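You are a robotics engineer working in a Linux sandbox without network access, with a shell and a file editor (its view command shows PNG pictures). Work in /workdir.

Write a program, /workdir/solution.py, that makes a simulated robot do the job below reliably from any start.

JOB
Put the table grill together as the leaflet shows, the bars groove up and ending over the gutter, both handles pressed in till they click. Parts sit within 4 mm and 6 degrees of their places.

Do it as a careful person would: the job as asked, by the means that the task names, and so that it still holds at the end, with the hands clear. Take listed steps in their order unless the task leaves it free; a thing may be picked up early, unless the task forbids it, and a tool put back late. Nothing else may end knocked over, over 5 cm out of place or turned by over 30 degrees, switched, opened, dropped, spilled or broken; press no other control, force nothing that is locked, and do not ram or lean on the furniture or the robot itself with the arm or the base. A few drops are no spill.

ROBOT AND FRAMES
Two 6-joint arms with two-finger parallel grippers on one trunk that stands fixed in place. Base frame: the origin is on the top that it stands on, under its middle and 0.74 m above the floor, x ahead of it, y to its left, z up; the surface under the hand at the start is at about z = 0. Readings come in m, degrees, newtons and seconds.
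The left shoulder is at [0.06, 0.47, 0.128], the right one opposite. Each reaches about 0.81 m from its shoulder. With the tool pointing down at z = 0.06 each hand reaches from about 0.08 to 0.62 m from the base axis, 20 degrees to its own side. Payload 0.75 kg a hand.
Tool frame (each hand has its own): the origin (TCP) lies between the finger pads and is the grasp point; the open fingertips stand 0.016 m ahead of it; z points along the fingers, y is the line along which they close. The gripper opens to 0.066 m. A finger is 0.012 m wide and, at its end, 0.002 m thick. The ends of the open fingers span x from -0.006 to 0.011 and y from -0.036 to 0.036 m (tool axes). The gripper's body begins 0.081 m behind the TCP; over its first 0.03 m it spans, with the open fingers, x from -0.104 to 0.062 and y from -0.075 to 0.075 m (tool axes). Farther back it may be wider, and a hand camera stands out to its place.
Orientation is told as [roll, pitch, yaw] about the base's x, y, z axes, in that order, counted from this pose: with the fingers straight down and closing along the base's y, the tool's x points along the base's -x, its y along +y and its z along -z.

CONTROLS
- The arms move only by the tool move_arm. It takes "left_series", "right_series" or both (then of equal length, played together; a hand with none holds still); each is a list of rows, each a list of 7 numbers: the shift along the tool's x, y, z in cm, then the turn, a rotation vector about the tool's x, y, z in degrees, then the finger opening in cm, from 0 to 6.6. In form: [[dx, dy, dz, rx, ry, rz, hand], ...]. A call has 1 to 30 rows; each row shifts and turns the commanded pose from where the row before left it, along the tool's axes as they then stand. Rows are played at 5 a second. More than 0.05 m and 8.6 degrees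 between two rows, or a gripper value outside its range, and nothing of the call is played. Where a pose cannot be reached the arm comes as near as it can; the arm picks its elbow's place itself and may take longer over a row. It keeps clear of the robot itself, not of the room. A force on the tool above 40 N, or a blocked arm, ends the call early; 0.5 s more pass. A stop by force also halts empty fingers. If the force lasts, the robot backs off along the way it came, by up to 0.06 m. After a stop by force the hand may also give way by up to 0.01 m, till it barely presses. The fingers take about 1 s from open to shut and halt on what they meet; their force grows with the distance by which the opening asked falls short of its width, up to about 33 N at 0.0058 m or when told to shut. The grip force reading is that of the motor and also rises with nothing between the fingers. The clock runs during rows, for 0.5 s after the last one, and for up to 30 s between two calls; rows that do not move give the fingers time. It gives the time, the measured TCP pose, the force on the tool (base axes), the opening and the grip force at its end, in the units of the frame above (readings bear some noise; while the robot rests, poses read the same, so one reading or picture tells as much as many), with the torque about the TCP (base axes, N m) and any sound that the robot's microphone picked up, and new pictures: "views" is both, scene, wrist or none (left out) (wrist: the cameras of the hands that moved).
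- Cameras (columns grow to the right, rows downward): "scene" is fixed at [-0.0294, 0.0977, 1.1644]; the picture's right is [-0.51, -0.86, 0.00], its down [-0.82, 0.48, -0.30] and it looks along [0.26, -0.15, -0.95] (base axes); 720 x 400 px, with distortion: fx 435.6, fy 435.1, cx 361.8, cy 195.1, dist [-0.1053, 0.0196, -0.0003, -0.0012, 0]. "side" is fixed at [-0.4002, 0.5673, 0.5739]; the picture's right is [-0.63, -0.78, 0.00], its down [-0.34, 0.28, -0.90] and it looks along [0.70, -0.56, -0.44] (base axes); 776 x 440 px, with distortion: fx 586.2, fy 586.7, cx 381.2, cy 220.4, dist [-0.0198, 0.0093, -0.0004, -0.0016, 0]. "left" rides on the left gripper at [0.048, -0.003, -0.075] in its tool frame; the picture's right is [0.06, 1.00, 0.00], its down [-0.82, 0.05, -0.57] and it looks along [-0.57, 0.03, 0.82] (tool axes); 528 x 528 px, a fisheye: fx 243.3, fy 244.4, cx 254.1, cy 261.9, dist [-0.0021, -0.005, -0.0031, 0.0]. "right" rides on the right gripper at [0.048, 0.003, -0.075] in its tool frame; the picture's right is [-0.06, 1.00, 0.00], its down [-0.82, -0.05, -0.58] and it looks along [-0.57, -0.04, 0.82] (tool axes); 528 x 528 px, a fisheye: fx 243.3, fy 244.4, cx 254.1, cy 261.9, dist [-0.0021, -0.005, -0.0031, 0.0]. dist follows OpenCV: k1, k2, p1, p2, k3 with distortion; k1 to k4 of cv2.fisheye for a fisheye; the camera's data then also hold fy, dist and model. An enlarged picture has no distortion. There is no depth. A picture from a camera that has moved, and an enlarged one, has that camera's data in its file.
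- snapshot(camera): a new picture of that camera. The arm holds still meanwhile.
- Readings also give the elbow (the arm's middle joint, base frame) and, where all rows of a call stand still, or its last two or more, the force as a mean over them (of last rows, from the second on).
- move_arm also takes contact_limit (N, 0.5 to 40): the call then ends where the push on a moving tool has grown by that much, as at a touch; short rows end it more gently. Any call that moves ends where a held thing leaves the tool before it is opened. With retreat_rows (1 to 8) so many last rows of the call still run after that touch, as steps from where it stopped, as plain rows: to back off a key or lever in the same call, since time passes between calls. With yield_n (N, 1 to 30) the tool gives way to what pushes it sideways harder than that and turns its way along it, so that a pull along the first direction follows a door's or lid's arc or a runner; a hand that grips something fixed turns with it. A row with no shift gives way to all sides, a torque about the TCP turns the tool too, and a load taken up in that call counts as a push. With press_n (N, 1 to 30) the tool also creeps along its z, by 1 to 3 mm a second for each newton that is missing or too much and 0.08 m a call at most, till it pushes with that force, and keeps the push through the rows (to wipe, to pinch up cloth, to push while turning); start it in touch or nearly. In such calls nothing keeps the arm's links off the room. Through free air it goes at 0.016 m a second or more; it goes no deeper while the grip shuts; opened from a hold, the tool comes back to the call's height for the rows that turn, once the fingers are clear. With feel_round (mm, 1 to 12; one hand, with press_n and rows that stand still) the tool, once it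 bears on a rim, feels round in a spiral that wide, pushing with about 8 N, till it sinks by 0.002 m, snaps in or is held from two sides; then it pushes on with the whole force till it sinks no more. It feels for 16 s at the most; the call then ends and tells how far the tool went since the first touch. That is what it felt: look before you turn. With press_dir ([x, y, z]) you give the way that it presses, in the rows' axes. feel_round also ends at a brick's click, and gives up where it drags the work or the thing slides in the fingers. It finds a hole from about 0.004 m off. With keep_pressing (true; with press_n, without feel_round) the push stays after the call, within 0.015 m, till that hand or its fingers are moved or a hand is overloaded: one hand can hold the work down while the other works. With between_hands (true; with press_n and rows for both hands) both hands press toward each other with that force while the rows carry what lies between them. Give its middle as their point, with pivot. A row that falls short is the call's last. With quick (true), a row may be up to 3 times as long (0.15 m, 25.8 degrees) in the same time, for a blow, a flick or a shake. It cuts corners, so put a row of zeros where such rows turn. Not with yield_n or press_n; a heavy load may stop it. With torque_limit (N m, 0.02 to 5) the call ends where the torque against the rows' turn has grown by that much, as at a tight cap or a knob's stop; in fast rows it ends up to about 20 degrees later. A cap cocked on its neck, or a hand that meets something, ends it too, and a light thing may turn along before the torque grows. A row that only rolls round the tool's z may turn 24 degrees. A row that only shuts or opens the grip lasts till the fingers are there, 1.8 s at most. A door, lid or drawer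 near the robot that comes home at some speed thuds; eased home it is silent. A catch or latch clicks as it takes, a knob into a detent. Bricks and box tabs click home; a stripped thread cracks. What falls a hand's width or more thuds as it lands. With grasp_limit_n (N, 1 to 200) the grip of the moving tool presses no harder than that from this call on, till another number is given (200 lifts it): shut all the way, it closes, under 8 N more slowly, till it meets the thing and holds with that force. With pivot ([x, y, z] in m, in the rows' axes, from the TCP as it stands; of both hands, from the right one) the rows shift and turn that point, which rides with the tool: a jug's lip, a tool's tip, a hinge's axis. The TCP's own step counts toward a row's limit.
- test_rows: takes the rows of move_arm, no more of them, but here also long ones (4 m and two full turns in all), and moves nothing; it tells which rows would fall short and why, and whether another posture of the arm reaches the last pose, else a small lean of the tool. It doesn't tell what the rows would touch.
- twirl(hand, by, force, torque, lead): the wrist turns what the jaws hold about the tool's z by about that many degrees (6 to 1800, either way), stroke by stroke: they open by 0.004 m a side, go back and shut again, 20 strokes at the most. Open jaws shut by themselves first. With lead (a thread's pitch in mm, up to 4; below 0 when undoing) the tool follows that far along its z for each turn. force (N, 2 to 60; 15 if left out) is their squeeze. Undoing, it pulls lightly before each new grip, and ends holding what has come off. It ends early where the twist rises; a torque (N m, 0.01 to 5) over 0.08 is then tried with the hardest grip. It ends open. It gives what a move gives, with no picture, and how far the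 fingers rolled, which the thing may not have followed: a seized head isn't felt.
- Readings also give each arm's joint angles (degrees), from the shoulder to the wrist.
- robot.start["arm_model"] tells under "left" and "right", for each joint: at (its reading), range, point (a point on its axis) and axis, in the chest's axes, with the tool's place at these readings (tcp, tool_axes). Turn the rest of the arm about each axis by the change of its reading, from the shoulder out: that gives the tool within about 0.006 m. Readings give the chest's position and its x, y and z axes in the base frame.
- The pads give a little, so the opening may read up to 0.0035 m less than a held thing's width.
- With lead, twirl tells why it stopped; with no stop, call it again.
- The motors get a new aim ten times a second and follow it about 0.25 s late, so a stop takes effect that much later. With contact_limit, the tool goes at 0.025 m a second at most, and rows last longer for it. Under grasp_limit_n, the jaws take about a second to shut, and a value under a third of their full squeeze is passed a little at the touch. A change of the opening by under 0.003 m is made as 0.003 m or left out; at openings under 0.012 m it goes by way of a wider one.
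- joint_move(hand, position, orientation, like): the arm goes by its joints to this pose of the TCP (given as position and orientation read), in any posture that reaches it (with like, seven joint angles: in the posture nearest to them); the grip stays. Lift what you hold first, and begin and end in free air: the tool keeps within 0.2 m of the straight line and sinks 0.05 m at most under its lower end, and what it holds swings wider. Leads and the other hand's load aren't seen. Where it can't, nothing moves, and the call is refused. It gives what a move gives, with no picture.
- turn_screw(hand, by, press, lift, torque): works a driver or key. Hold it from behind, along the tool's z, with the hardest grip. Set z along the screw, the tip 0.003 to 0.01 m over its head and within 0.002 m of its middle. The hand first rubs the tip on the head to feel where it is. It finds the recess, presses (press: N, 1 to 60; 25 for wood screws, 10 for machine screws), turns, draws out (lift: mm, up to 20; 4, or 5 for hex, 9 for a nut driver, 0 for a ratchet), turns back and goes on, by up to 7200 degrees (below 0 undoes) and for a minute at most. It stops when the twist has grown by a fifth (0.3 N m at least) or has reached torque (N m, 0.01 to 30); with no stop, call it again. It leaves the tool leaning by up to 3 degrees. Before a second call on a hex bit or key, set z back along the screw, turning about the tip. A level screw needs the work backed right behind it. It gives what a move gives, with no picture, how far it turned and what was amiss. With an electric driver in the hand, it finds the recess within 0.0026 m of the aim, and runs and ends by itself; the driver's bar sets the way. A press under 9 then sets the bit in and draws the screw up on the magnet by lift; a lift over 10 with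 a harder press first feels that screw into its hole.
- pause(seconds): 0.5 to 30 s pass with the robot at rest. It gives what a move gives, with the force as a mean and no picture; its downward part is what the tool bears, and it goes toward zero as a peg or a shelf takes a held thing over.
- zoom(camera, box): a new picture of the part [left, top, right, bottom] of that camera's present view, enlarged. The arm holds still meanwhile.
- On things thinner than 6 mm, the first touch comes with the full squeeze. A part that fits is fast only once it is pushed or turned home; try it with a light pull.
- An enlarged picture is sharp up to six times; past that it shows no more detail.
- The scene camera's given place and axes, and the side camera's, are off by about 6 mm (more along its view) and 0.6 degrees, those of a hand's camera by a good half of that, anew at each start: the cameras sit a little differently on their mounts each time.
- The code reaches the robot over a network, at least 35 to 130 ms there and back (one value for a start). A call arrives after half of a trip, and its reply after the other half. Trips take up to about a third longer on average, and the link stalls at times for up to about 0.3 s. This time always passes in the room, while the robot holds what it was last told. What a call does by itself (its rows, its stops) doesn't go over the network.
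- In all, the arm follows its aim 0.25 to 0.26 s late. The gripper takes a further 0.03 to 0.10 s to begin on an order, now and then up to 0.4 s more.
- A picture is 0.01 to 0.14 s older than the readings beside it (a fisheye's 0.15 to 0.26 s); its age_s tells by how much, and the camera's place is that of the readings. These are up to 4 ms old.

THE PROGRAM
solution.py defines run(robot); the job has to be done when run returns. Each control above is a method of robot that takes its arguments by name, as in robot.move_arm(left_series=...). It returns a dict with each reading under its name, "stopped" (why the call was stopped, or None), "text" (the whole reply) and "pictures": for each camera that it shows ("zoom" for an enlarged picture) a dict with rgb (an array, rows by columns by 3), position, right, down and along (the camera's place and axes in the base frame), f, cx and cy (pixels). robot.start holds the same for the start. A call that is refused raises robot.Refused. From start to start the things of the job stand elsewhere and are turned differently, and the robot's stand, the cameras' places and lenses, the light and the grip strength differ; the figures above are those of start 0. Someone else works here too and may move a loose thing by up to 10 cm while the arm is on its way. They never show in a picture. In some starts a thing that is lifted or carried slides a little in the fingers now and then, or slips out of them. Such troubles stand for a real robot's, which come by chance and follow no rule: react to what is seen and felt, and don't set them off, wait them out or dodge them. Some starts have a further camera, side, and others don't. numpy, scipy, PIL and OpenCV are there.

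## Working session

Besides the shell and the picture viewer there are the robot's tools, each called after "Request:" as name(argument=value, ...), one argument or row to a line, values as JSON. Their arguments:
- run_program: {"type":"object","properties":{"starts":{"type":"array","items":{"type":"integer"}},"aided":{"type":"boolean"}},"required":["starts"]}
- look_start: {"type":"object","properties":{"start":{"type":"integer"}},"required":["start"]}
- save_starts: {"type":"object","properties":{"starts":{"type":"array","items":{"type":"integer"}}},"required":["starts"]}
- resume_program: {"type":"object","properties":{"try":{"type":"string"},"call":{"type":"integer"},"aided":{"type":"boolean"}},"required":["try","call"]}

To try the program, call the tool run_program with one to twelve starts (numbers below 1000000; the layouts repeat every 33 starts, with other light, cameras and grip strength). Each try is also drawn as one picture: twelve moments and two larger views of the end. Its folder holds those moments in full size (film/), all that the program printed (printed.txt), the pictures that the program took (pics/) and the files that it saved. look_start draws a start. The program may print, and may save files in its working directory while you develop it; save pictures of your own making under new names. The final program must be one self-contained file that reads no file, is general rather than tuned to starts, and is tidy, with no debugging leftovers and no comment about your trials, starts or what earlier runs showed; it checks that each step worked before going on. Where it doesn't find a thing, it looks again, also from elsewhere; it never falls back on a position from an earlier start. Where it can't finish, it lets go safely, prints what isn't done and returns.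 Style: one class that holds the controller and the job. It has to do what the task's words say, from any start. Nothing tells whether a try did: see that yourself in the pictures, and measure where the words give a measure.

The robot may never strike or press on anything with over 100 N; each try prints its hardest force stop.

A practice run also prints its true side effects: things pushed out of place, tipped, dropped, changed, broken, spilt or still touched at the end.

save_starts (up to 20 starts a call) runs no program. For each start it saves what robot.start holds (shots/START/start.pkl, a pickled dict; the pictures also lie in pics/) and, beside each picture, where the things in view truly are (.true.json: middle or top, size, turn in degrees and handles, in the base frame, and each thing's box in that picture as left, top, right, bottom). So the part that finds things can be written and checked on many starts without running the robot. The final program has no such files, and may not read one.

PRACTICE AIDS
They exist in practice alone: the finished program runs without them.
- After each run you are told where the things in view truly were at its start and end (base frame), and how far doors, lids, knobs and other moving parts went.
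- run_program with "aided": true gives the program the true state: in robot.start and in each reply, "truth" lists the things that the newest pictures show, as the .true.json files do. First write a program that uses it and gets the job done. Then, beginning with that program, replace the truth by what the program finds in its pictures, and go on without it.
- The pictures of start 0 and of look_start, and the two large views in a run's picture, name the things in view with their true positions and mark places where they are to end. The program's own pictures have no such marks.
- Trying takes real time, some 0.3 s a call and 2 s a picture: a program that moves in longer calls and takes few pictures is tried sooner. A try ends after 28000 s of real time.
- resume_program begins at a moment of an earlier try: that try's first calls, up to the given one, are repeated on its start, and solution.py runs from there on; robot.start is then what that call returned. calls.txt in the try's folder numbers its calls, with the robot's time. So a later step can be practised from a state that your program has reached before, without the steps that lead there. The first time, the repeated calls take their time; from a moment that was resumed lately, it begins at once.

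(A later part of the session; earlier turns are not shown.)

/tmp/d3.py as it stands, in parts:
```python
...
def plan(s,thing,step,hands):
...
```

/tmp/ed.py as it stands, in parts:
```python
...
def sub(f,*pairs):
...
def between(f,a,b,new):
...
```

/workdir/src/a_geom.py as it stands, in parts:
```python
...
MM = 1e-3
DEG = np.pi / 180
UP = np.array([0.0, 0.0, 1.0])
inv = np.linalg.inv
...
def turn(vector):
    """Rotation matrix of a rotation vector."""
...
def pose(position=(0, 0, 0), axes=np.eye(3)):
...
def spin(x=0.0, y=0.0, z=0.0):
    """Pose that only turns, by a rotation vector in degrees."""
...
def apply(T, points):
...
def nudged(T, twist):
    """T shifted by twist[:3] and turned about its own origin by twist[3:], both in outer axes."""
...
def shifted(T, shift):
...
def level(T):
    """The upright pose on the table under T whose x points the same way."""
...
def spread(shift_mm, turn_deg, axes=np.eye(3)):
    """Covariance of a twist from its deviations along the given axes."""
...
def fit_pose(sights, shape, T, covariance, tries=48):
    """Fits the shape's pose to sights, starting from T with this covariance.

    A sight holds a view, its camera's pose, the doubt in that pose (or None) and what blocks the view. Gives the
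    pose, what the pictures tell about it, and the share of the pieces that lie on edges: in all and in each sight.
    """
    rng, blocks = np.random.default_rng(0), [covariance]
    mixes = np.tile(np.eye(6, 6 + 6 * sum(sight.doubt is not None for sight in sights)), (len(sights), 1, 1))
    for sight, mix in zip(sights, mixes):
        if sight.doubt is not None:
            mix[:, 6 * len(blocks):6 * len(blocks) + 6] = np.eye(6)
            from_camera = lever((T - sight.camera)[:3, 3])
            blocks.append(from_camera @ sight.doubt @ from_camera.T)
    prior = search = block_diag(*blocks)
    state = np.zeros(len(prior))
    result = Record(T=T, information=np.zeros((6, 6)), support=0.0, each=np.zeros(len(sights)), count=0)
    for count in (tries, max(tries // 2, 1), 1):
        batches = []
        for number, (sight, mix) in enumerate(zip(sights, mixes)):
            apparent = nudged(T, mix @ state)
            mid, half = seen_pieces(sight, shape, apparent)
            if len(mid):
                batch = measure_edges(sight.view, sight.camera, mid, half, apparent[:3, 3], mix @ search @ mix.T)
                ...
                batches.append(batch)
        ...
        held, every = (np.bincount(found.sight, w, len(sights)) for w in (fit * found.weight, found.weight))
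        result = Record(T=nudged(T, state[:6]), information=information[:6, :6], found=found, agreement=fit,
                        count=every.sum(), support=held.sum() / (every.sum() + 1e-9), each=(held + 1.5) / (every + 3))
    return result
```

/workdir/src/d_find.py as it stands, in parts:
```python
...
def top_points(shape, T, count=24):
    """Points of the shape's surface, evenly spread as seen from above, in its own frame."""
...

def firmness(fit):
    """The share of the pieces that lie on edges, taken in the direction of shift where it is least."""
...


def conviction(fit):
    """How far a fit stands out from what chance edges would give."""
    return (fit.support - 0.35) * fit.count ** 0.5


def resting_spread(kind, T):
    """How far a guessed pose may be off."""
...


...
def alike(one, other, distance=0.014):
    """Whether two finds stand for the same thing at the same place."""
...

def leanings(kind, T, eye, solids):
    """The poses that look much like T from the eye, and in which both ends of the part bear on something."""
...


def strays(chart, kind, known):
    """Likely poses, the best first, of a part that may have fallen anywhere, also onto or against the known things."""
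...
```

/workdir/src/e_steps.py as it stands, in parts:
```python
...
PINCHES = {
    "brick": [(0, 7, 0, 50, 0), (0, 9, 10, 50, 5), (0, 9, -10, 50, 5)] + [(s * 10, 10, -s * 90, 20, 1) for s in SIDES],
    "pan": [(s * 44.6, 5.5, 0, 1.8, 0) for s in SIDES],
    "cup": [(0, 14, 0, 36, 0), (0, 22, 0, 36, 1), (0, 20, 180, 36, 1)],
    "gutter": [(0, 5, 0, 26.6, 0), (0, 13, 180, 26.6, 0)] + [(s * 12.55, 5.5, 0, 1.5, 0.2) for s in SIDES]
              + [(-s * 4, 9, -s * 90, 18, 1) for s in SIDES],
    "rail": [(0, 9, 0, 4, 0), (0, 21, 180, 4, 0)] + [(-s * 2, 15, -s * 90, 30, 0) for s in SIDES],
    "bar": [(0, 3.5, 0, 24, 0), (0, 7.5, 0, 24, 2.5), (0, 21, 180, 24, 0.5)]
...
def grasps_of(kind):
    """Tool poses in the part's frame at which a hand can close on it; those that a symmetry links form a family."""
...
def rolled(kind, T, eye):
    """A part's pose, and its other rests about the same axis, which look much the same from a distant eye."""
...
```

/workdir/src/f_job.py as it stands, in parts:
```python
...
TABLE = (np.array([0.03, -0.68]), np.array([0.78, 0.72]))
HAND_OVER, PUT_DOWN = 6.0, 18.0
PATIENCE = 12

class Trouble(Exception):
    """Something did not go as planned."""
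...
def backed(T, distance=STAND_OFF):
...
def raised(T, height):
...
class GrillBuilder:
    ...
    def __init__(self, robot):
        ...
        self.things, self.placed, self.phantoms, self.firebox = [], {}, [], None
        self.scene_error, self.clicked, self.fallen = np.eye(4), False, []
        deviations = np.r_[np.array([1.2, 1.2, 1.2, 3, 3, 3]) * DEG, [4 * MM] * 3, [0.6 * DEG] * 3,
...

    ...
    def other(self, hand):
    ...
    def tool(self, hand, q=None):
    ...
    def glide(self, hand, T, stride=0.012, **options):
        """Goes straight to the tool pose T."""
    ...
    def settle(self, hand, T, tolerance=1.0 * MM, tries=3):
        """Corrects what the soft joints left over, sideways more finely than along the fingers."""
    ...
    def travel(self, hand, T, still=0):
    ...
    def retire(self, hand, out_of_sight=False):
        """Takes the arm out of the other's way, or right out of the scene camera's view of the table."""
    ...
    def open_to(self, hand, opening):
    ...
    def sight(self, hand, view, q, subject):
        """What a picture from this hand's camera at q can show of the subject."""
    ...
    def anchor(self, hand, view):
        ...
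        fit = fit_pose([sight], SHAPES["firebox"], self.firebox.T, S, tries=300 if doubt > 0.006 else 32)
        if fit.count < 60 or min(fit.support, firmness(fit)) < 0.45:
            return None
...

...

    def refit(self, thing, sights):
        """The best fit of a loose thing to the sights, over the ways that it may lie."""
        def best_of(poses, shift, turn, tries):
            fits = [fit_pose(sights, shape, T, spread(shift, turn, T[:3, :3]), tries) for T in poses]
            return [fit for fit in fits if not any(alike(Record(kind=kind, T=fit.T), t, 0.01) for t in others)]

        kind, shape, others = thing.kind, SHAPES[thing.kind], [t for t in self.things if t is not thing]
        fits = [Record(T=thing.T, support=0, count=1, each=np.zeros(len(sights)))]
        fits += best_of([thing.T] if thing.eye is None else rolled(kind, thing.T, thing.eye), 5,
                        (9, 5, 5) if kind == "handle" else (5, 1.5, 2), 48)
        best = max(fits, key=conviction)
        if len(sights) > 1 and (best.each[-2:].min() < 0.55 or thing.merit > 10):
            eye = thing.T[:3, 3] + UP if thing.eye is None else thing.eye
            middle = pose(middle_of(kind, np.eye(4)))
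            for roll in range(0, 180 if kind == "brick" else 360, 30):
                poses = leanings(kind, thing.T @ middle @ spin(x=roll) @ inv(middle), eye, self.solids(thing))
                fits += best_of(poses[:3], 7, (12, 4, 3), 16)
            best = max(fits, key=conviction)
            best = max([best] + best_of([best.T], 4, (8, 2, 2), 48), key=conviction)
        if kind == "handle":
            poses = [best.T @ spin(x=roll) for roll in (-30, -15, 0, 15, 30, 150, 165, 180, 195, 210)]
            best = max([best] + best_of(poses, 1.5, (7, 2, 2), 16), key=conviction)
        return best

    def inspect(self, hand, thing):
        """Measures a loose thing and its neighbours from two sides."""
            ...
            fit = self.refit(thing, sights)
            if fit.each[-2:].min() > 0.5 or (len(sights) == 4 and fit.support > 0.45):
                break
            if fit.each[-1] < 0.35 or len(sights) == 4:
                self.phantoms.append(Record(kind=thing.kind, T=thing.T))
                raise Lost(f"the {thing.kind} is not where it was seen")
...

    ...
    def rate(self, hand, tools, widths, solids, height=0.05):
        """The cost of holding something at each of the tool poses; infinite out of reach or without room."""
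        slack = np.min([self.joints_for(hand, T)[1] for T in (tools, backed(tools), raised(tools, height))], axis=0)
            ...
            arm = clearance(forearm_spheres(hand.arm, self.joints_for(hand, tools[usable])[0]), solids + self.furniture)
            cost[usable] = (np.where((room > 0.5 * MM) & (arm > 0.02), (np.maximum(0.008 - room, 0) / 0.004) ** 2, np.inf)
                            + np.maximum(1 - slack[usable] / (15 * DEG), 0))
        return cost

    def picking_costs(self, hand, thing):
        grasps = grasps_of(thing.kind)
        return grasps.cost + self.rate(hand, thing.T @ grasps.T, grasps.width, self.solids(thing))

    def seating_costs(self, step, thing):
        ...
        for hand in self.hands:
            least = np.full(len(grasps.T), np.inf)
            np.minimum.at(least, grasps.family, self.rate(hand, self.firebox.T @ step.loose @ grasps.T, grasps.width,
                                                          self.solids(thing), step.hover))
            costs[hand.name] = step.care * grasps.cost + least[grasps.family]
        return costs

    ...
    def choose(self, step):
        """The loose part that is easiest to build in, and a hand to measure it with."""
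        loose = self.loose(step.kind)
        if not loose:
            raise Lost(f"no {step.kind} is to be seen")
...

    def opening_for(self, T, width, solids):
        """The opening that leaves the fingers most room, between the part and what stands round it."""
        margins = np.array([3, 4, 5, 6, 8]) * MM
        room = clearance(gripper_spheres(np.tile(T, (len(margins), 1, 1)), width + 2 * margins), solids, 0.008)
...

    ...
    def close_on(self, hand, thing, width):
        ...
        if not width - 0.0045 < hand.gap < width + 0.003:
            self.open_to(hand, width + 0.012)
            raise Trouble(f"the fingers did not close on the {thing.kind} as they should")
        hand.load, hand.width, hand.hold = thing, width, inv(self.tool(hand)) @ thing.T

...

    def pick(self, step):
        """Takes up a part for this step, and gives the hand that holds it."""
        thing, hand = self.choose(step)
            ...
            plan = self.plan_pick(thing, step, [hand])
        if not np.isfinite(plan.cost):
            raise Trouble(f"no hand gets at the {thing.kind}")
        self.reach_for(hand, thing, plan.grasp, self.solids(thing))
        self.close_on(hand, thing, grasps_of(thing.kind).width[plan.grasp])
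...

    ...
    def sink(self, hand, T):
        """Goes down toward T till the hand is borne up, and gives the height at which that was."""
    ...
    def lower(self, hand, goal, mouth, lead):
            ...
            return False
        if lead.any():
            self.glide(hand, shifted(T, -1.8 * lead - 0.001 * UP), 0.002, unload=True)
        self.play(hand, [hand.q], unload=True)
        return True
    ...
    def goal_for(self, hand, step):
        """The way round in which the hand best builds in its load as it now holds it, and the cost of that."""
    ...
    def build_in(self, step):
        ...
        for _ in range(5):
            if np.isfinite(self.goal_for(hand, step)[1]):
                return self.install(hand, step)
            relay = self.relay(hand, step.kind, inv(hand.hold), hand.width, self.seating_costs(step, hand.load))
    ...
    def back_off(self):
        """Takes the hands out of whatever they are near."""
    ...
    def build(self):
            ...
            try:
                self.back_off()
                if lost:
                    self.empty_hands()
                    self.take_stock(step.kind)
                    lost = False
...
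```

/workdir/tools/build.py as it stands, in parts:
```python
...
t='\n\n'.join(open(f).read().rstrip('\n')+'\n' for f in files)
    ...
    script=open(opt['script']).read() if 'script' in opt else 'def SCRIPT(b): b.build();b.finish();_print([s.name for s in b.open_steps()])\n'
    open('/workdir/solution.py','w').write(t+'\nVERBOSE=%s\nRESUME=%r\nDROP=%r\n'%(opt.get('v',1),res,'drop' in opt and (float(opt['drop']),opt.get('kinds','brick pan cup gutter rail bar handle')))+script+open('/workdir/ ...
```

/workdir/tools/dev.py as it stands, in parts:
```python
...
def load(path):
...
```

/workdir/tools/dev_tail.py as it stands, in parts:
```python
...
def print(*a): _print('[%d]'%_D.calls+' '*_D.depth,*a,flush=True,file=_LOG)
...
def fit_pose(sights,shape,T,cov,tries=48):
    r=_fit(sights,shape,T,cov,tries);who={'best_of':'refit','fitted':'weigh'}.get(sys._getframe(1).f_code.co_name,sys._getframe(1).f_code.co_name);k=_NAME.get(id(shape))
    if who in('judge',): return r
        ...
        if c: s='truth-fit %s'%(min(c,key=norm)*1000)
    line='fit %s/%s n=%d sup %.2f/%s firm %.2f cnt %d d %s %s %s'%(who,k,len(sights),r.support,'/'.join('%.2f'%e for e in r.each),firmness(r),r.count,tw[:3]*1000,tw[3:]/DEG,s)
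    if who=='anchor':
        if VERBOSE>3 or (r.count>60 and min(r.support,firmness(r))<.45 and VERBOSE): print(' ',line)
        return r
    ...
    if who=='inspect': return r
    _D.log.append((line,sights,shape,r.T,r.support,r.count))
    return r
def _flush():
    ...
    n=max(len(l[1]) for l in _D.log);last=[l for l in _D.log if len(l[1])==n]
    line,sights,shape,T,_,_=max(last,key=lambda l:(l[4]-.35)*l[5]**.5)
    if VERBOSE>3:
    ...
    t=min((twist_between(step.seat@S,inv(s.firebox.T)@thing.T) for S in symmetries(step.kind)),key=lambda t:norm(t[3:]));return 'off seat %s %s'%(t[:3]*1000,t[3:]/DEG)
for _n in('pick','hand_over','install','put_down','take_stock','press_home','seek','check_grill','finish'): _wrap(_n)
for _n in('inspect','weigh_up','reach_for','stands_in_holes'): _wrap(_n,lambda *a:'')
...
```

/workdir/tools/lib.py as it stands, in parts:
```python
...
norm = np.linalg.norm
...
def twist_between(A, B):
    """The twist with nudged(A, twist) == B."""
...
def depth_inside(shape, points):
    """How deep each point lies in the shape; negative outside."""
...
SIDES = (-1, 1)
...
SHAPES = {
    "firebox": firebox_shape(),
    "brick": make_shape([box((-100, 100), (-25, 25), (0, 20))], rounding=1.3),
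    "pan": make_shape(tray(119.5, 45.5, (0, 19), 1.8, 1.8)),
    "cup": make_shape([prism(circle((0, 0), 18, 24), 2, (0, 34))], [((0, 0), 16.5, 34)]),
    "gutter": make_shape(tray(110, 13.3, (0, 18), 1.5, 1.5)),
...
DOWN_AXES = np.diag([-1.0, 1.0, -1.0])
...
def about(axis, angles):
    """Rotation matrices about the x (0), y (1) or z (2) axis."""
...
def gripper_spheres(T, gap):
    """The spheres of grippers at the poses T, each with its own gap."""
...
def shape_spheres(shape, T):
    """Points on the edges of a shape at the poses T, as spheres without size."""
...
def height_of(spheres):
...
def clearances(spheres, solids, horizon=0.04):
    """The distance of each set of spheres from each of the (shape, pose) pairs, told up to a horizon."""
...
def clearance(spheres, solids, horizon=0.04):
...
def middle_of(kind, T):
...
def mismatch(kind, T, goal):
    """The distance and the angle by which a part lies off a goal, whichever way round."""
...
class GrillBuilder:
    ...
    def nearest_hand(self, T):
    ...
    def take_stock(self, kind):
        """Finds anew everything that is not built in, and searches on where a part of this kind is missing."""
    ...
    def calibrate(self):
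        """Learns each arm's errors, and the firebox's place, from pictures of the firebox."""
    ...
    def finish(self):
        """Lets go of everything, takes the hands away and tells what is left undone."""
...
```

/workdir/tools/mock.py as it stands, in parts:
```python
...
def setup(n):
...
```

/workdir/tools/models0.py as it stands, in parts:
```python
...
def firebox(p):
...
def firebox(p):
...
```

```bash
cd /workdir; cat > /tmp/b2.py <<'E'
import sys;sys.path.insert(0,'/workdir/tools')
from redo import *
B=pickle.load(open('/tmp/b1a.pkl','rb'))+pickle.load(open('/tmp/b1b.pkl','rb'))
def gap(kind,T,solids):
    sp=shape_spheres(SHAPES[kind],T[None]);sp[...,3]=.005
    front=(sp[0,:,:3]-middle_of(kind,T))@T[:3,0]>0
    g=np.array([np.minimum(clearance(e,solids,.03),height_of(e)) for e in (sp[:,front],sp[:,~front])])[:,0]+.005
    return g[np.abs(g).argmax()]*1000
def firm6(c):
    J,w,a=c['found'];ev=(J.T*w)@J;he=(J.T*(w*a))@J
    return np.linalg.eigvals(np.linalg.solve(ev+1e-9*np.eye(6),he)).real.min()
for b in B:
    k=b['kind'];sol=[(SHAPES[n],T) for n,T in b['solids']];U=[]
    for c in sorted(b['C'],key=lambda c:-(c['sup']-.35)*c['cnt']**.5):
        c['tilt']=np.degrees(np.arccos(abs(c['T'][2,2]) if k=='brick' else c['T'][2,2]));c['err']=norm(middle_of(k,c['T'])-b['truth']['centre'])*1000
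        if not any(np.dot(mismatch(k,c['T'],u['T']),(1/.006,1/.3))<1 for u in U): U.append(c)
    f=lambda c:'[%.1f s%.2f f%.2f/%.2f n%d t%d e%d g%.0f]'%((c['sup']-.35)*c['cnt']**.5,c['sup'],c['firm'],firm6(c),c['cnt'],c['tilt'],c['err'],gap(k,c['T'],sol))
    m=(U[0]['sup']-.35)*U[0]['cnt']**.5-(U[1]['sup']-.35)*U[1]['cnt']**.5 if len(U)>1 else 9
    if m<1.3 or U[0]['err']>6 or abs(gap(k,U[0]['T'],sol))>3.5: print(b['run'][9:],b['call'],k,'T%d'%b['truth']['tilt'],*map(f,U[:3]))
print(len(B))
E
OMP_NUM_THREADS=1 python3 /tmp/b2.py
```

```text
2 53 brick T0 [5.4 s0.87 f0.72/0.21 n104 t3 e4 g-6] [4.9 s0.83 f0.58/0.22 n103 t34 e3 g-15] [4.7 s0.74 f0.71/0.34 n149 t0 e3 g-0]
2 88 brick T0 [0.9 s0.43 f0.11/0.04 n125 t88 e63 g20] [0.3 s0.38 f0.04/0.03 n129 t30 e60 g4] [0.3 s0.38 f0.13/0.05 n90 t1 e81 g2]
2 231 pan T0 [7.1 s0.77 f0.74/0.66 n290 t0 e3 g-0] [6.2 s0.90 f0.79/0.71 n128 t179 e4 g-2] [2.0 s0.49 f0.25/0.22 n204 t135 e39 g8]
2 303 cup T0 [3.1 s0.70 f0.61/0.42 n77 t2 e2 g-0] [2.7 s0.71 f0.61/0.43 n55 t175 e3 g-1] [1.9 s0.57 f0.51/0.23 n75 t4 e11 g-7]
2 342 gutter T0 [6.2 s0.71 f0.63/0.62 n295 t0 e3 g-3] [5.1 s0.77 f0.62/0.62 n147 t160 e9 g-14] [5.0 s0.71 f0.61/0.51 n191 t88 e3 g-8]
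5 56 brick T0 [5.7 s0.90 f0.72/0.69 n107 t0 e2 g-2] [4.5 s0.81 f0.43/0.33 n92 t13 e3 g-9] [3.1 s0.62 f0.36/0.26 n129 t13 e10 g3]
5 124 pan T0 [7.8 s0.75 f0.66/0.64 n374 t0 e2 g-1] [7.7 s0.94 f0.89/0.88 n172 t179 e3 g-2] [2.3 s0.54 f0.26/0.23 n148 t162 e16 g2]
5 162 cup T0 [4.7 s0.82 f0.78/0.57 n98 t1 e3 g1] [3.8 s0.79 f0.76/0.53 n74 t178 e3 g1] [1.4 s0.52 f0.44/0.29 n73 t166 e4 g-2]
5 199 gutter T0 [7.0 s0.79 f0.40/0.39 n247 t97 e11 g1] [6.5 s0.73 f0.62/0.58 n294 t0 e3 g-2] [6.5 s0.88 f0.67/0.64 n149 t179 e10 g-8]
5 215 gutter T0 [6.3 s0.75 f0.74/0.61 n252 t0 e2 g-1] [5.9 s0.85 f0.81/0.79 n140 t178 e2 g-0] [4.9 s0.67 f0.37/0.39 n239 t81 e8 g-4]
5 233 gutter T0 [7.1 s0.81 f0.57/0.56 n237 t107 e0 g-7] [6.7 s0.75 f0.73/0.69 n279 t1 e2 g-1] [6.2 s0.87 f0.79/0.76 n144 t173 e3 g-3]
5 383 bar T0 [6.6 s0.78 f0.75/0.70 n232 t0 e2 g-0] [5.8 s0.74 f0.44/0.45 n222 t21 e4 g1] [5.6 s0.77 f0.33/0.31 n181 t124 e5 g1]
5 420 bar T0 [6.0 s0.76 f0.74/0.65 n221 t0 e2 g-1] [5.7 s0.79 f0.69/0.58 n164 t107 e2 g-7] [4.9 s0.73 f0.44/0.38 n164 t116 e3 g-7]
5 457 bar T0 [5.6 s0.69 f0.68/0.63 n269 t0 e2 g-0] [5.6 s0.77 f0.56/0.51 n176 t87 e7 g3] [5.0 s0.73 f0.42/0.47 n170 t103 e7 g1]
5 534 bar T0 [6.4 s0.76 f0.75/0.66 n241 t0 e1 g-1] [5.5 s0.70 f0.30/0.30 n245 t0 e8 g-1] [4.4 s0.68 f0.48/0.38 n179 t121 e10 g2]
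5 703 handle T85 [3.1 s0.68 f0.61/0.58 n91 t83 e4 g1] [2.5 s0.63 f0.58/0.44 n74 t110 e13 g4] [2.3 s0.58 f0.50/0.38 n96 t75 e14 g7]
3 57 brick T0 [5.8 s0.82 f0.76/0.66 n151 t2 e1 g-4] [4.0 s0.68 f0.66/0.36 n151 t5 e7 g4] [3.2 s0.66 f0.48/0.33 n106 t18 e8 g-4]
3 91 brick T7 [6.0 s0.95 f0.83/0.76 n99 t5 e1 g-2] [5.5 s0.86 f0.62/0.43 n113 t14 e6 g-2] [3.7 s0.75 f0.52/0.32 n86 t60 e24 g-2]
3 96 brick T0 [5.3 s0.80 f0.39/0.22 n139 t1 e4 g-4] [3.1 s0.61 f0.24/0.12 n140 t9 e9 g2] [2.8 s0.59 f0.30/0.22 n136 t58 e9 g-9]
7 67 brick T0 [5.2 s0.78 f0.74/0.62 n142 t0 e4 g-1] [3.9 s0.68 f0.67/0.47 n140 t3 e6 g3] [2.2 s0.54 f0.55/0.35 n140 t13 e11 g5]
7 154 brick T0 [1.8 s0.55 f0.59/0.28 n82 t42 e75 g18] [1.8 s0.51 f0.09/0.06 n138 t8 e58 g-14] [1.8 s0.52 f0.50/0.19 n120 t82 e74 g16]
7 270 pan T0 [6.6 s0.88 f0.58/0.61 n155 t179 e5 g-2] [6.0 s0.69 f0.60/0.61 n308 t0 e5 g0] [3.4 s0.62 f0.41/0.20 n154 t162 e12 g-2]
7 326 cup T0 [3.5 s0.74 f0.71/0.63 n78 t0 e4 g0] [3.3 s0.80 f0.72/0.60 n55 t176 e4 g-2] [1.6 s0.56 f0.45/0.21 n58 t158 e3 g-7]
7 362 gutter T0 [6.0 s0.85 f0.84/0.71 n142 t177 e4 g-2] [6.0 s0.71 f0.70/0.60 n283 t1 e5 g-3] [5.2 s0.83 f0.80/0.50 n118 t165 e3 g-5]
13 131 pan T0 [7.8 s0.76 f0.77/0.66 n367 t0 e1 g-1] [7.1 s0.90 f0.89/0.81 n163 t179 e3 g-3] [2.7 s0.57 f0.42/0.25 n146 t162 e13 g1]
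13 170 cup T0 [3.8 s0.79 f0.76/0.72 n76 t0 e0 g-0] [3.4 s0.81 f0.74/0.70 n53 t179 e1 g-1] [2.0 s0.62 f0.54/0.32 n55 t168 e0 g-3]
13 215 gutter T0 [6.1 s0.71 f0.66/0.56 n283 t0 e2 g-1] [5.6 s0.82 f0.67/0.62 n140 t179 e3 g-3] [4.5 s0.67 f0.51/0.37 n194 t98 e7 g-4]
13 323 bar T0 [7.7 s0.82 f0.82/0.78 n265 t0 e6 g-0] [5.4 s0.79 f0.48/0.50 n154 t142 e5 g-5] [4.9 s0.65 f0.55/0.49 n264 t42 e8 g8]
13 600 handle T85 [4.1 s0.70 f0.65/0.61 n136 t81 e4 g-4] [3.5 s0.74 f0.64/0.47 n78 t87 e50 g-0] [2.9 s0.65 f0.53/0.42 n99 t109 e50 g-1]
15 123 pan T0 [7.6 s0.93 f0.85/0.80 n169 t179 e3 g-2] [6.6 s0.70 f0.71/0.57 n364 t0 e1 g-0] [3.2 s0.60 f0.52/0.27 n160 t161 e18 g3]
15 164 cup T0 [2.8 s0.68 f0.60/0.53 n75 t0 e2 g0] [2.6 s0.71 f0.59/0.54 n53 t179 e2 g-0] [1.2 s0.51 f0.41/0.37 n55 t92 e2 g-1]
15 201 gutter T0 [5.4 s0.84 f0.64/0.66 n122 t171 e18 g-22] [5.2 s0.65 f0.63/0.61 n296 t2 e2 g-3] [4.5 s0.72 f0.64/0.45 n148 t177 e8 g-9]
15 305 bar T0 [5.9 s0.70 f0.69/0.61 n282 t2 e1 g0] [5.2 s0.77 f0.62/0.49 n155 t106 e1 g-5] [4.3 s0.70 f0.55/0.45 n149 t167 e5 g2]
68
```

```bash
cd /workdir; cat > /tmp/b3.py <<'E'
exec(open('/tmp/b2.py').read().split('for b in B:')[0])
rows=[]
for b in B:
    k=b['kind'];sol=[(SHAPES[n],T) for n,T in b['solids']]
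    for c in b['C']:
        c['tilt']=np.degrees(np.arccos(abs(c['T'][2,2]) if k=='brick' else c['T'][2,2]));c['err']=norm(middle_of(k,c['T'])-b['truth']['centre'])*1000
        c['gap']=gap(k,c['T'],sol);c['ok']=abs(c['tilt']-b['truth']['tilt'])<9 and c['err']<7
for name,f in dict(old=lambda c:(c['sup']-.35)*c['cnt']**.5,lin=lambda c:(c['sup']-.35)*c['cnt'],
   firm=lambda c:((2*c['sup']+c['firm'])/3-.35)*c['cnt'],firm2=lambda c:((c['sup']+c['firm'])/2-.3)*c['cnt'],
   firmgap=lambda c:((2*c['sup']+c['firm'])/3-.35-.012*np.clip(abs(c['gap'])-3,0,15))*c['cnt'],
   firmgap2=lambda c:((c['sup']+c['firm'])/2-.3-.012*np.clip(abs(c['gap'])-3,0,15))*c['cnt']).items():
    r=[]
    for b in B:
        g=[f(c) for c in b['C'] if c['ok']];w=[(f(c),c) for c in b['C'] if not c['ok'] and (abs(c['tilt']-b['truth']['tilt'])>13 or c['err']>9)]
        if g and w:
            v,c=max(w,key=lambda x:x[0]);r.append((round(float(v/max(g)),2),b['run'][9:],b['call'],b['kind'],int(c['tilt'])))
    print(name,sorted(r)[::-1][:8])
print([(b['run'][9:],b['call'],b['kind']) for b in B if not any(c['ok'] for c in b['C'])])
f=lambda c:(c['sup']+c['firm'])/2-.012*np.clip(abs(c['gap'])-3,0,15)
print('right',sorted([(round(float(max(f(c) for c in b['C'] if c['ok'])),2),b['kind']) for b in B if any(c['ok'] for c in b['C'])])[:8])
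print('absent',[(round(float(max(f(c) for c in b['C'])),2),b['kind']) for b in B if not any(c['ok'] for c in b['C'])])
E
OMP_NUM_THREADS=1 python3 /tmp/b3.py
```

```text
old [(1.15, '15', 123, 'pan', 179), (1.09, '7', 270, 'pan', 179), (1.07, '5', 199, 'gutter', 97), (1.06, '5', 233, 'gutter', 107), (1.04, '15', 201, 'gutter', 171), (1.0, '7', 362, 'gutter', 177), (1.0, '5', 457, 'bar', 87), (1.0, '5', 124, 'pan', 179)]
lin [(0.98, '5', 233, 'gutter', 107), (0.98, '5', 199, 'gutter', 97), (0.87, '2', 53, 'brick', 34), (0.85, '5', 383, 'bar', 21), (0.83, '15', 201, 'gutter', 16), (0.81, '7', 326, 'cup', 176), (0.81, '5', 420, 'bar', 107), (0.8, '5', 457, 'bar', 87)]
firm [(0.82, '5', 233, 'gutter', 107), (0.79, '7', 326, 'cup', 176), (0.76, '5', 420, 'bar', 107), (0.76, '5', 199, 'gutter', 97), (0.74, '7', 503, 'bar', 19), (0.74, '2', 303, 'cup', 175), (0.74, '2', 53, 'brick', 34), (0.74, '15', 164, 'cup', 179)]
firm2 [(0.79, '7', 503, 'bar', 19), (0.77, '7', 326, 'cup', 176), (0.75, '5', 233, 'gutter', 107), (0.74, '5', 703, 'handle', 75), (0.73, '5', 420, 'bar', 107), (0.73, '2', 303, 'cup', 175), (0.72, '7', 362, 'gutter', 66), (0.72, '5', 534, 'bar', 16)]
firmgap [(0.79, '7', 326, 'cup', 176), (0.76, '5', 199, 'gutter', 97), (0.74, '2', 303, 'cup', 175), (0.74, '15', 164, 'cup', 179), (0.74, '15', 123, 'pan', 179), (0.72, '5', 233, 'gutter', 107), (0.72, '5', 162, 'cup', 178), (0.71, '7', 362, 'gutter', 177)]
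firmgap2 [(0.77, '7', 326, 'cup', 176), (0.75, '7', 503, 'bar', 19), (0.73, '2', 303, 'cup', 175), (0.72, '5', 534, 'bar', 16), (0.72, '5', 420, 'bar', 30), (0.72, '5', 162, 'cup', 178), (0.72, '15', 164, 'cup', 179), (0.71, '7', 362, 'gutter', 66)]
[('2', 88, 'brick'), ('7', 154, 'brick')]
right [(0.63, 'handle'), (0.64, 'cup'), (0.64, 'gutter'), (0.64, 'handle'), (0.65, 'handle'), (0.65, 'pan'), (0.66, 'cup'), (0.66, 'handle')]
absent [(0.25, 'brick'), (0.39, 'brick')]
```

```bash
cd /workdir; cp -r src src_030; cat tools/ed.py; cat > /tmp/p1.py <<'E'
import sys;sys.path.insert(0,'/workdir/tools')
from ed import *
# ---- fits carry their firmness
sub('src/a_geom.py',
'''    pose, what the pictures tell about it, and the share of the pieces that lie on edges: in all and in each sight.
''','''    pose, what the pictures tell about it, and the share of the pieces that lie on edges: in all, in each sight, and
    (as firmness) in the direction of shift where it is least.
''',
'''support=0.0, each=np.zeros(len(sights)), count=0)''','''support=0.0, each=np.zeros(len(sights)), count=0, firmness=0.0)''',
'''        result = Record(T=nudged(T, state[:6]), information=information[:6, :6], found=found, agreement=fit,
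                        count=every.sum(), support=held.sum() / (every.sum() + 1e-9), each=(held + 1.5) / (every + 3))
''','''        push = found.jacobian[:, :2] / (norm(found.jacobian[:, :3], axis=1)[:, None] + 1e-9)
        shares = np.linalg.solve((push.T * found.weight) @ push + 0.5 * np.eye(2), (push.T * fit * found.weight) @ push)
        result = Record(T=nudged(T, state[:6]), information=information[:6, :6], count=every.sum(),
                        support=held.sum() / (every.sum() + 1e-9), each=(held + 1.5) / (every + 3),
                        firmness=np.linalg.eigvals(shares).real.min())
''')
s=open('src/d_find.py').read()
a=s.index('def firmness(fit):');b=s.index('def resting_spread')
s=s[:a]+'''def conviction(fit):
    """How far a fit stands out from what chance edges would give."""
    return ((fit.support + fit.firmness) / 2 - 0.3) * fit.count


'''+s[b:]
s=s.replace('firmness(fit)','fit.firmness')
a=s.index('def leanings(');b=s.index('def strays(')
s=s[:a]+'''def unrest(kind, poses, solids):
    """For poses of a part: by how much one of its ends floats over what should bear it, or sinks into it."""
    spheres = shape_spheres(SHAPES[kind], poses)
    front = (spheres[0, :, :3] - middle_of(kind, poses[0])) @ poses[0, :3, 0] > 0
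    gaps = [np.minimum(clearance(end, solids, 0.02), height_of(end)) for end in (spheres[:, front], spheres[:, ~front])]
    return np.abs(np.array(gaps) - MM).max(0)


def leanings(kind, T, eye, solids):
    """The poses that look much like T from the eye, and in which both ends of the part bear on something."""
    middle = middle_of(kind, T)
    ray, across = (eye - middle) / (eye - middle)[2], level(T)[:3, 1]
    pitches = np.arange(-42, 43, 21 if kind in ("handle", "cup") else 6) * DEG + np.arcsin(T[2, 0])
    poses = np.array([pose(middle + ray * (height - middle[2]), turn(across * pitch)) @ pose(-middle) @ T
                      for height in np.arange(0.006, 0.15, 0.009) for pitch in pitches])
    misfit = unrest(kind, poses, solids)
    return poses[[k for k in np.argsort(misfit) if misfit[k] < 0.006]]


'''+s[b:]
open('src/d_find.py','w').write(s)
sub('src/e_steps.py',
'''    "brick": [(0, 7, 0, 50, 0), (0, 9, 10, 50, 5), (0, 9, -10, 50, 5)] + [(s * 10, 10, -s * 90, 20, 1) for s in SIDES],
    "pan": [(s * 44.6, 5.5, 0, 1.8, 0) for s in SIDES],
''','''    "brick": [(0, 7, 0, 50, 0), (0, 9, 10, 50, 5), (0, 9, -10, 50, 5), (0, 12.5, 12, 50, 12), (0, 12.5, -12, 50, 12)]
             + [(s * 10, 10, -s * 90, 20, 1) for s in SIDES],
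    "pan": [(s * 44.6, 5.5, 0, 1.8, 0) for s in SIDES],
''',
'''"rail": [(0, 9, 0, 4, 0), (0, 21, 180, 4, 0)]''','''"rail": [(0, 9, 0, 4, 0), (0, 21, 180, 4, 0), (0, 19, 0, 4, 8)]''')
f='src/f_job.py'
sub(f,'min(fit.support, firmness(fit)) < 0.45','min(fit.support, fit.firmness) < 0.45',
'''HAND_OVER, PUT_DOWN = 6.0, 18.0
''','''CRAMPED, HAND_OVER, PUT_DOWN = 5.0, 6.0, 18.0
''',
'''self.scene_error, self.clicked, self.fallen = np.eye(4), False, []''','''self.scene_error, self.clicked, self.fallen, self.failures = np.eye(4), False, [], 0''')
between(f,'    def refit(self','    def inspect(self','''    def refit(self, thing, sights):
        """The best fit of a loose thing to the sights, over the ways that it may lie."""
        def fitted(poses, shift, turn, tries):
            fits = [fit_pose(sights, SHAPES[kind], T, spread(shift, turn, T[:3, :3]), tries) for T in poses]
            for fit in fits:
                fit.firmness -= 24 * np.clip(unrest(kind, fit.T[None], solids)[0] - 0.003, 0, 0.015)
            return [fit for fit in fits if not any(alike(Record(kind=kind, T=fit.T), t, 0.01) for t in others)]

        kind, solids, others = thing.kind, self.solids(thing), [t for t in self.things if t is not thing]
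        eye, middle = thing.T[:3, 3] + UP if thing.eye is None else thing.eye, pose(middle_of(kind, np.eye(4)))
        fits = [Record(T=thing.T, support=0, firmness=0, count=1000, each=np.zeros(len(sights)))]
        fits += fitted(rolled(kind, thing.T, eye), 5, (9, 5, 5) if kind == "handle" else (5, 1.5, 2), 48)
        best = max(fits, key=conviction)
        if min(*best.each[-2:], best.firmness + 0.05) < 0.55 or thing.merit > 10 or self.failures:
            for roll in range(0, 180 if kind == "brick" else 360, 30):
                fits += fitted(leanings(kind, thing.T @ middle @ spin(x=roll) @ inv(middle), eye, solids)[:3], 7, (12, 4, 3), 16)
            best = max(fits, key=conviction)
            best = max([best] + fitted([best.T], 4, (8, 2, 2), 48), key=conviction)
        if kind == "handle":
            poses = [best.T @ spin(x=roll) for roll in (-30, -15, 0, 15, 30, 150, 165, 180, 195, 210)]
            best = max([best] + fitted(poses, 1.5, (7, 2, 2), 16), key=conviction)
        return best

''')
sub(f,'''            if fit.each[-2:].min() > 0.5 or (len(sights) == 4 and fit.support > 0.45):
                break
            if fit.each[-1] < 0.35 or len(sights) == 4:
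''','''            quality = (fit.support + fit.firmness) / 2
            if min(quality, *fit.each[-2:]) > 0.5 or (len(sights) == 4 and quality > 0.43):
                break
            if min(quality, fit.each[-1]) < 0.35 or len(sights) == 4:
''',
'''"""The cost of holding something at each of the tool poses; infinite out of reach or without room."""''',
'''"""The cost of holding something at each of the tool poses: above CRAMPED where the fingers must squeeze in."""''',
'''            cost[usable] = (np.where((room > 0.5 * MM) & (arm > 0.02), (np.maximum(0.008 - room, 0) / 0.004) ** 2, np.inf)
                            + np.maximum(1 - slack[usable] / (15 * DEG), 0))
''','''            tight = ((0.008 - room) / 0.004) ** 2 + 10 * np.maximum(0.5 - room / MM, 0)
            cost[usable] = (np.where((room > -2.5 * MM) & (arm > 0.02), tight, np.inf)
                            + np.maximum(1 - slack[usable] / (15 * DEG), 0))
''',
'''        grasps = grasps_of(thing.kind)
        return grasps.cost + self.rate(hand, thing.T @ grasps.T, grasps.width, self.solids(thing))
''','''        """The cost of taking a thing up with each grasp. After failures, chance has a say in it."""
        grasps = grasps_of(thing.kind)
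        chance = min(self.failures, 4) * self.rng.random(len(grasps.T))
        return grasps.cost + chance + self.rate(hand, thing.T @ grasps.T, grasps.width, self.solids(thing))
''',
'''            least = np.full(len(grasps.T), np.inf)
            np.minimum.at(least, grasps.family, self.rate(hand, self.firebox.T @ step.loose @ grasps.T, grasps.width,
                                                          self.solids(thing), step.hover))
''','''            least = np.full(len(grasps.T), np.inf)
            rated = self.rate(hand, self.firebox.T @ step.loose @ grasps.T, grasps.width, self.solids(thing), step.hover)
            np.minimum.at(least, grasps.family, np.where(rated < CRAMPED, rated, np.inf))
''',
'''        """The loose part that is easiest to build in, and a hand to measure it with."""
        loose = self.loose(step.kind)
''','''        """The loose part that lies on the grill, or else is easiest to build in; and a hand to measure it with."""
        loose = self.loose(step.kind)
        middles = [apply(inv(self.firebox.T), middle_of(t.kind, t.T)) for t in loose]
        loose = [t for t, (x, y, z) in zip(loose, middles) if abs(x) < 0.15 and -0.125 < y < 0.085 and z > 0.03] or loose
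''',
'''np.array([3, 4, 5, 6, 8]) * MM''','''np.array([1.7, 2.3, 3, 4, 5, 6, 8]) * MM''',
'''            self.open_to(hand, width + 0.012)
            raise Trouble(f"the fingers did not close''','''            self.open_to(hand, max(width, hand.gap) + 0.012)
            raise Trouble(f"the fingers did not close''',
'''        if not np.isfinite(plan.cost):
            raise Trouble(f"no hand gets at the {thing.kind}")
''','''        if plan.cost > (PUT_DOWN + 2 * CRAMPED if self.failures % 3 == 2 else 1000):
            self.nudge(thing)
            raise Trouble(f"the {thing.kind} had to be pushed free")
''',
'''        if lead.any():
            self.glide(hand, shifted(T, -1.8 * lead - 0.001 * UP), 0.002, unload=True)
''','''        down = self.tool(hand)
        for push in (2, 3.5, 5) if lead.any() else ():
            self.glide(hand, shifted(down, -push * lead), 0.002, unload=True)
            if (T - self.tool(hand))[:3, 3] @ lead > lead @ lead:
                break
''',
'''            if np.isfinite(self.goal_for(hand, step)[1]):
''','''            if self.goal_for(hand, step)[1] < 4 * CRAMPED:
''',
'''            try:
                self.back_off()
                if lost:
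''','''            self.failures = troubles[step.name]
            try:
                self.back_off()
                if lost:
''',
'''    def pick(self, step):
''','''    def pushes(self, thing, way):
        """Poses of the shut fingers behind or on a thing from which they can move it that way, with costs."""
        shape, count = SHAPES[thing.kind], 600
        on_top, middle = self.rng.random(count) < 0.3, middle_of(thing.kind, thing.T)
        edges, tops = apply(thing.T, shape.mid), apply(thing.T, top_points(shape, thing.T))
        edges, tops = (points[self.rng.integers(len(points), size=count)] for points in (edges, tops))
        behind = edges - 0.008 * way / norm(way) - 0.005 * UP
        tips = np.where(on_top[:, None], tops, np.maximum(behind, [-1, -1, 0.001]))
        leans, yaws = self.rng.normal(0, 0.25, (count, 3)) * [1, 1, 0], self.rng.uniform(0, 2 * np.pi, count)
        tools = np.tile(np.eye(4), (count, 1, 1))
        tools[:, :3, :3] = Rotation.from_rotvec(leans).as_matrix() @ about(2, yaws) @ DOWN_AXES
        tools[:, :3, 3] = tips - 16 * MM * tools[:, :3, 2]
        room = clearance(gripper_spheres(tools, 0.0), [(shape, thing.T)])
        costs = 8 * on_top + (np.cross(tips - middle, way)[:, 2] / norm(way) / 0.03) ** 2 + 5 * norm(leans, axis=1)
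        usable = room > np.where(on_top, -0.003, 0.003)
        return tools[usable], costs[usable]

    def nudge(self, thing):
        """Pushes or drags a part that no hand can close on toward a place where one can."""
        shape, solids, start, ways, plans = SHAPES[thing.kind], self.solids(thing), thing.T, [], []
        given = np.minimum(clearances(shape_spheres(shape, start), solids), 0.001) - 0.002
        for angle, length in itertools.product(range(0, 360, 30), (0.012, 0.025, 0.05)):
            way = length * (level(start) @ spin(z=angle))[:3, 0]
            path = np.array([shifted(start, way * u) for u in (0.3, 0.6, 1)])
            if (clearances(shape_spheres(shape, path), solids) > given).all():
                thing.T = path[-1]
                ways.append((min(min(self.picking_costs(hand, thing).min() for hand in self.hands), 40 - 100 * length), way))
                thing.T = start
        for cost, way in sorted(ways, key=lambda pair: pair[0])[:8]:
            tools, costs = self.pushes(thing, way)
            for hand in self.hands if len(tools) else ():
                total = cost + costs + sum(self.rate(hand, pose(way * u) @ tools, np.full(len(tools), -0.006), solids)
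                                           for u in (0, 0.6, 1.2))
                plans.append((total.min(), hand, tools[total.argmin()], way))
        cost, hand, T, way = min(plans, key=lambda plan: plan[0], default=(np.inf, None, None, None))
        if not np.isfinite(cost):
            raise Trouble(f"no hand gets at the {thing.kind}")
        self.retire(self.other(hand))
        hand.opening = 0.0
        self.travel(hand, backed(T), still=2)
        self.glide(hand, backed(T, 0.012))
        self.settle(hand, backed(T, 0.012))
        self.sink(hand, T)
        low = raised(self.tool(hand), -0.002)
        self.glide(hand, shifted(low, way * (1 + 0.009 / norm(way))), 0.004)
        self.glide(hand, backed(self.tool(hand)), 0.008, unload=True)
        thing.T, thing.merit, self.fallen = shifted(start, way), 30, [thing]

    def pick(self, step):
''')
sub('tools/dev_tail.py','firmness(r),r.count','r.firmness,r.count','min(r.support,firmness(r))','min(r.support,r.firmness)',"{'best_of':'refit','fitted':'weigh'}.get(sys._getframe(1).f_code.co_name,sys._getframe(1).f_code.co_name)",
"{'refit.<locals>.fitted':'refit','weigh_up.<locals>.fitted':'weigh'}.get(sys._getframe(1).f_code.co_qualname[13:],sys._getframe(1).f_code.co_name)",
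"_D.log.append((line,sights,shape,r.T,r.support,r.count))","_D.log.append((line,sights,shape,r.T,r.support,r))",
"key=lambda l:(l[4]-.35)*l[5]**.5)","key=lambda l:conviction(l[5]))",
"'seek','check_grill'","'seek','nudge','check_grill'")
E
python3 /tmp/p1.py && python3 tools/build.py && cat tools/mock.py | head -80
```

```text
import sys
def sub(f,*pairs):
    p='/workdir/'+f;s=open(p).read()
    for a,b in zip(pairs[::2],pairs[1::2]):
        assert s.count(a)==1,(s.count(a),a)
        s=s.replace(a,b)
    open(p,'w').write(s)
def between(f,a,b,new):
    p='/workdir/'+f;s=open(p).read();i=s.index(a);j=s.index(b,i+1) if b else len(s)
    open(p,'w').write(s[:i]+new+s[j:])
"""Kinematic mock: real planner, perfect perception."""
import sys,time,traceback;sys.path.insert(0,'/workdir/tools')
import lib
from layouts import *
np.set_printoptions(precision=3,suppress=True,linewidth=200)
def fake_fit(sights,shape,T,cov,tries=0):
    return Record(T=T,information=np.eye(6)*1e7,support=.8,each=np.full(len(sights),.8),count=100)
class Mock(GrillBuilder):
    def play(s,hand,path,still=0,**kw):
        s.calls+=1;s.rows+=len(path)+still
        if len(path): hand.q=np.array(path[-1])
        hand.gap=hand.opening or s.w;hand.force=np.zeros(3)
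        if hand.load: hand.load.T=s.tool(hand)@hand.hold
        if kw.get('press_n'): s.clicked=True
        return dict(text='click')
    def refit(s,thing,sights): return fake_fit(sights,0,thing.T,0)
    def close_on(s,hand,thing,width): s.w=width;super().close_on(hand,thing,width)
    def look(s,hand,subject,closely=True):
        s.pics+=1;x=s.sight(hand,hand.lens,hand.q,subject);x.anchored,x.wide,x.hand=True,hand.lens,hand;return x
    def hand_over(s,g,r): s.ev.append('%s>%.0f'%(g.name[0],r.cost));return super().hand_over(g,r)
    def put_down(s,h,step=None): s.ev.append('down');return super().put_down(h,step)
def setup(n):
    start,tr=layout(n)
    b=Mock(Record(start=start));b.calls=b.rows=b.pics=0;b.ev=[]
    th=things_of(tr)
    for t in th:
        t.T=shifted(t.T,-UP*min(apply(t.T,SHAPES[t.kind].corners)[:,2].min(),0))
    th.append(Record(kind='leaflet',T=pose([max(.62,max(apply(t.T,SHAPES[t.kind].corners)[:,0].max() for t in th if abs(t.T[1,3])<.24)+.02),0,0])))
    for t in th: t.eye,t.merit=None,0
    b.things=th;b.firebox=next(t for t in th if t.kind=='firebox');b.firebox.T=level(b.firebox.T);lib.fit_pose=fake_fit
    for h in b.hands: h.force=np.zeros(3);b.retire(h,True)
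    return b
def one(n):
    t0=time.time();b=setup(n);out=[]
    b.calibrate()
    for st in STEPS:
        b.ev=[];t1=time.time()
        try:
            b.back_off();b.build_in(st)
            if st.kind=='handle': b.back_off();b.press_home(b.placed[st.name])
        except Trouble as e:
            b.ev.append('FAIL %s @%s'%(e,[f.name for f in traceback.extract_tb(sys.exc_info()[2])][2:]))
            for h in b.hands:
                if h.load: b.things=[t for t in b.things if t is not h.load];h.load=None
                h.q=b.joints_for(h,pose([.33,.5*h.side,.3],DOWN_AXES))[0]
        if b.ev or time.time()-t1>15: out.append('%s %s%s'%(st.name[0]+st.name[-1] if st.kind in('bar','brick','handle') else st.kind,' '.join(b.ev),' %.0fs'%(time.time()-t1) if time.time()-t1>15 else ''))
    return '%d: %.0fs calls %d rows %d | '%(n,time.time()-t0,b.calls,b.rows)+'; '.join(out)
if __name__=='__main__':
    from multiprocessing import Pool
    with Pool(2) as p:
        for o in p.imap(one,[int(a) for a in sys.argv[1:]]): print(o,flush=True)
```

```bash
cd /workdir; sed -i 's/each=np.full(len(sights),.8),count=100)/each=np.full(len(sights),.8),count=100,firmness=.8)/' tools/mock.py; cat > /tmp/n1.py <<'E'
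import sys;sys.path.insert(0,'/workdir/tools')
from mock import *
b=setup(2);b.calibrate();b.w=0
for k in('rail','brick','handle','bar','cup'):
  for t in b.loose(k)[:2]:
    t0=time.time();T0=t.T
    try:
        b.nudge(t);print(k,(t.T-T0)[:3,3]*1000,'%.0fs'%(time.time()-t0))
    except Trouble as e: print(k,e)
E
OMP_NUM_THREADS=1 python3 /tmp/n1.py; OMP_NUM_THREADS=1 python3 tools/mock.py 2 3 7 9 | cut -c1-250; cat tools/build.py
```

```text
rail [25.  0.  0.] 2s
rail [  0. -12.   0.] 2s
brick [11.993  0.419  0.   ] 2s
brick [-10.177  -6.359   0.   ] 2s
handle [  0.873 -49.992   0.   ] 3s
handle [13.616 20.967  0.   ] 2s
bar [47.815 14.619  0.   ] 3s
bar [ 0. 12.  0.] 3s
cup [17.366 17.983  0.   ] 4s
2: 23s calls 451 rows 4024 | gutter r>10; rail l>10; h1 l>10; h2 l>10
3: 32s calls 427 rows 3729 | cup down; h2 l>6
7: 24s calls 450 rows 4142 | b1 r>12; b2 r>12; pan r>11; h2 r>6
9: 30s calls 464 rows 4197 | cup down; gutter down; h1 l>6; h2 l>10
"""build.py [final | dev [v=N] [resume=runs/X/state_N.pkl] [script=file]]"""
import glob,sys,re,base64,zlib,pickle
files=sorted(glob.glob('/workdir/src/[a-z]_*.py'))
t='\n\n'.join(open(f).read().rstrip('\n')+'\n' for f in files)
open('/workdir/tools/lib.py','w').write(t)
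opt=dict(a.split('=') for a in sys.argv[1:] if '=' in a)
if 'final' in sys.argv: open('/workdir/solution.py','w').write(t)
if 'dev' in sys.argv:
    res=None
    if 'resume' in opt:
        d=pickle.load(open(opt['resume'],'rb'))
        for h in d['hands']: h.lens.image=None
        res=(int(re.findall(r'\d+',opt['resume'])[-1]),base64.b64encode(zlib.compress(pickle.dumps(d))).decode())
    script=open(opt['script']).read() if 'script' in opt else 'def SCRIPT(b): b.build();b.finish();_print([s.name for s in b.open_steps()])\n'
    open('/workdir/solution.py','w').write(t+'\nVERBOSE=%s\nRESUME=%r\nDROP=%r\n'%(opt.get('v',1),res,'drop' in opt and (float(opt['drop']),opt.get('kinds','brick pan cup gutter rail bar handle')))+script+open('/workdir/tools/dev_tail.py').read())
```

```bash
cd /workdir; cat > /tmp/sc1.py <<'E'
def SCRIPT(b):
    b.take_stock('brick')
    base=b.pushes
    def top_only(thing,way):
        T,c=base(thing,way);tips=T[:,:3,3]+.016*T[:,:3,2]
        k=depth_inside(SHAPES[thing.kind],apply(inv(thing.T),tips))>-1e-4
        return T[k],c[k]
    flat=[t for t in b.loose('rail') if abs(t.T[2,2])<.5]
    jobs=[(t,0) for t in flat]+[(t,1) for t in flat]+[(b.loose('brick')[0],1),(b.loose('brick')[1],0),(b.loose('handle')[0],1),(b.loose('handle')[0],0),(b.loose('gutter')[0],1),(b.loose('pan')[0],1)]
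    for t,top in jobs:
        try:
            b.pushes=top_only if top else base
            b.inspect(b.nearest_hand(t.T),t);T0=t.T
            b.nudge(t);T1=t.T
            b.inspect(b.nearest_hand(t.T),t)
            print('RESULT',t.kind,'top' if top else 'any','meant',(T1-T0)[:3,3]*1000,'got',(middle_of(t.kind,t.T)-middle_of(t.kind,T0))*1000,twist_between(T0,t.T)[3:]/DEG)
        except Trouble as e:
            print('RESULT',t.kind,top,e);b.back_off()
    b.finish()
E
python3 tools/build.py dev v=2 script=/tmp/sc1.py
```

```text
(no output)
```

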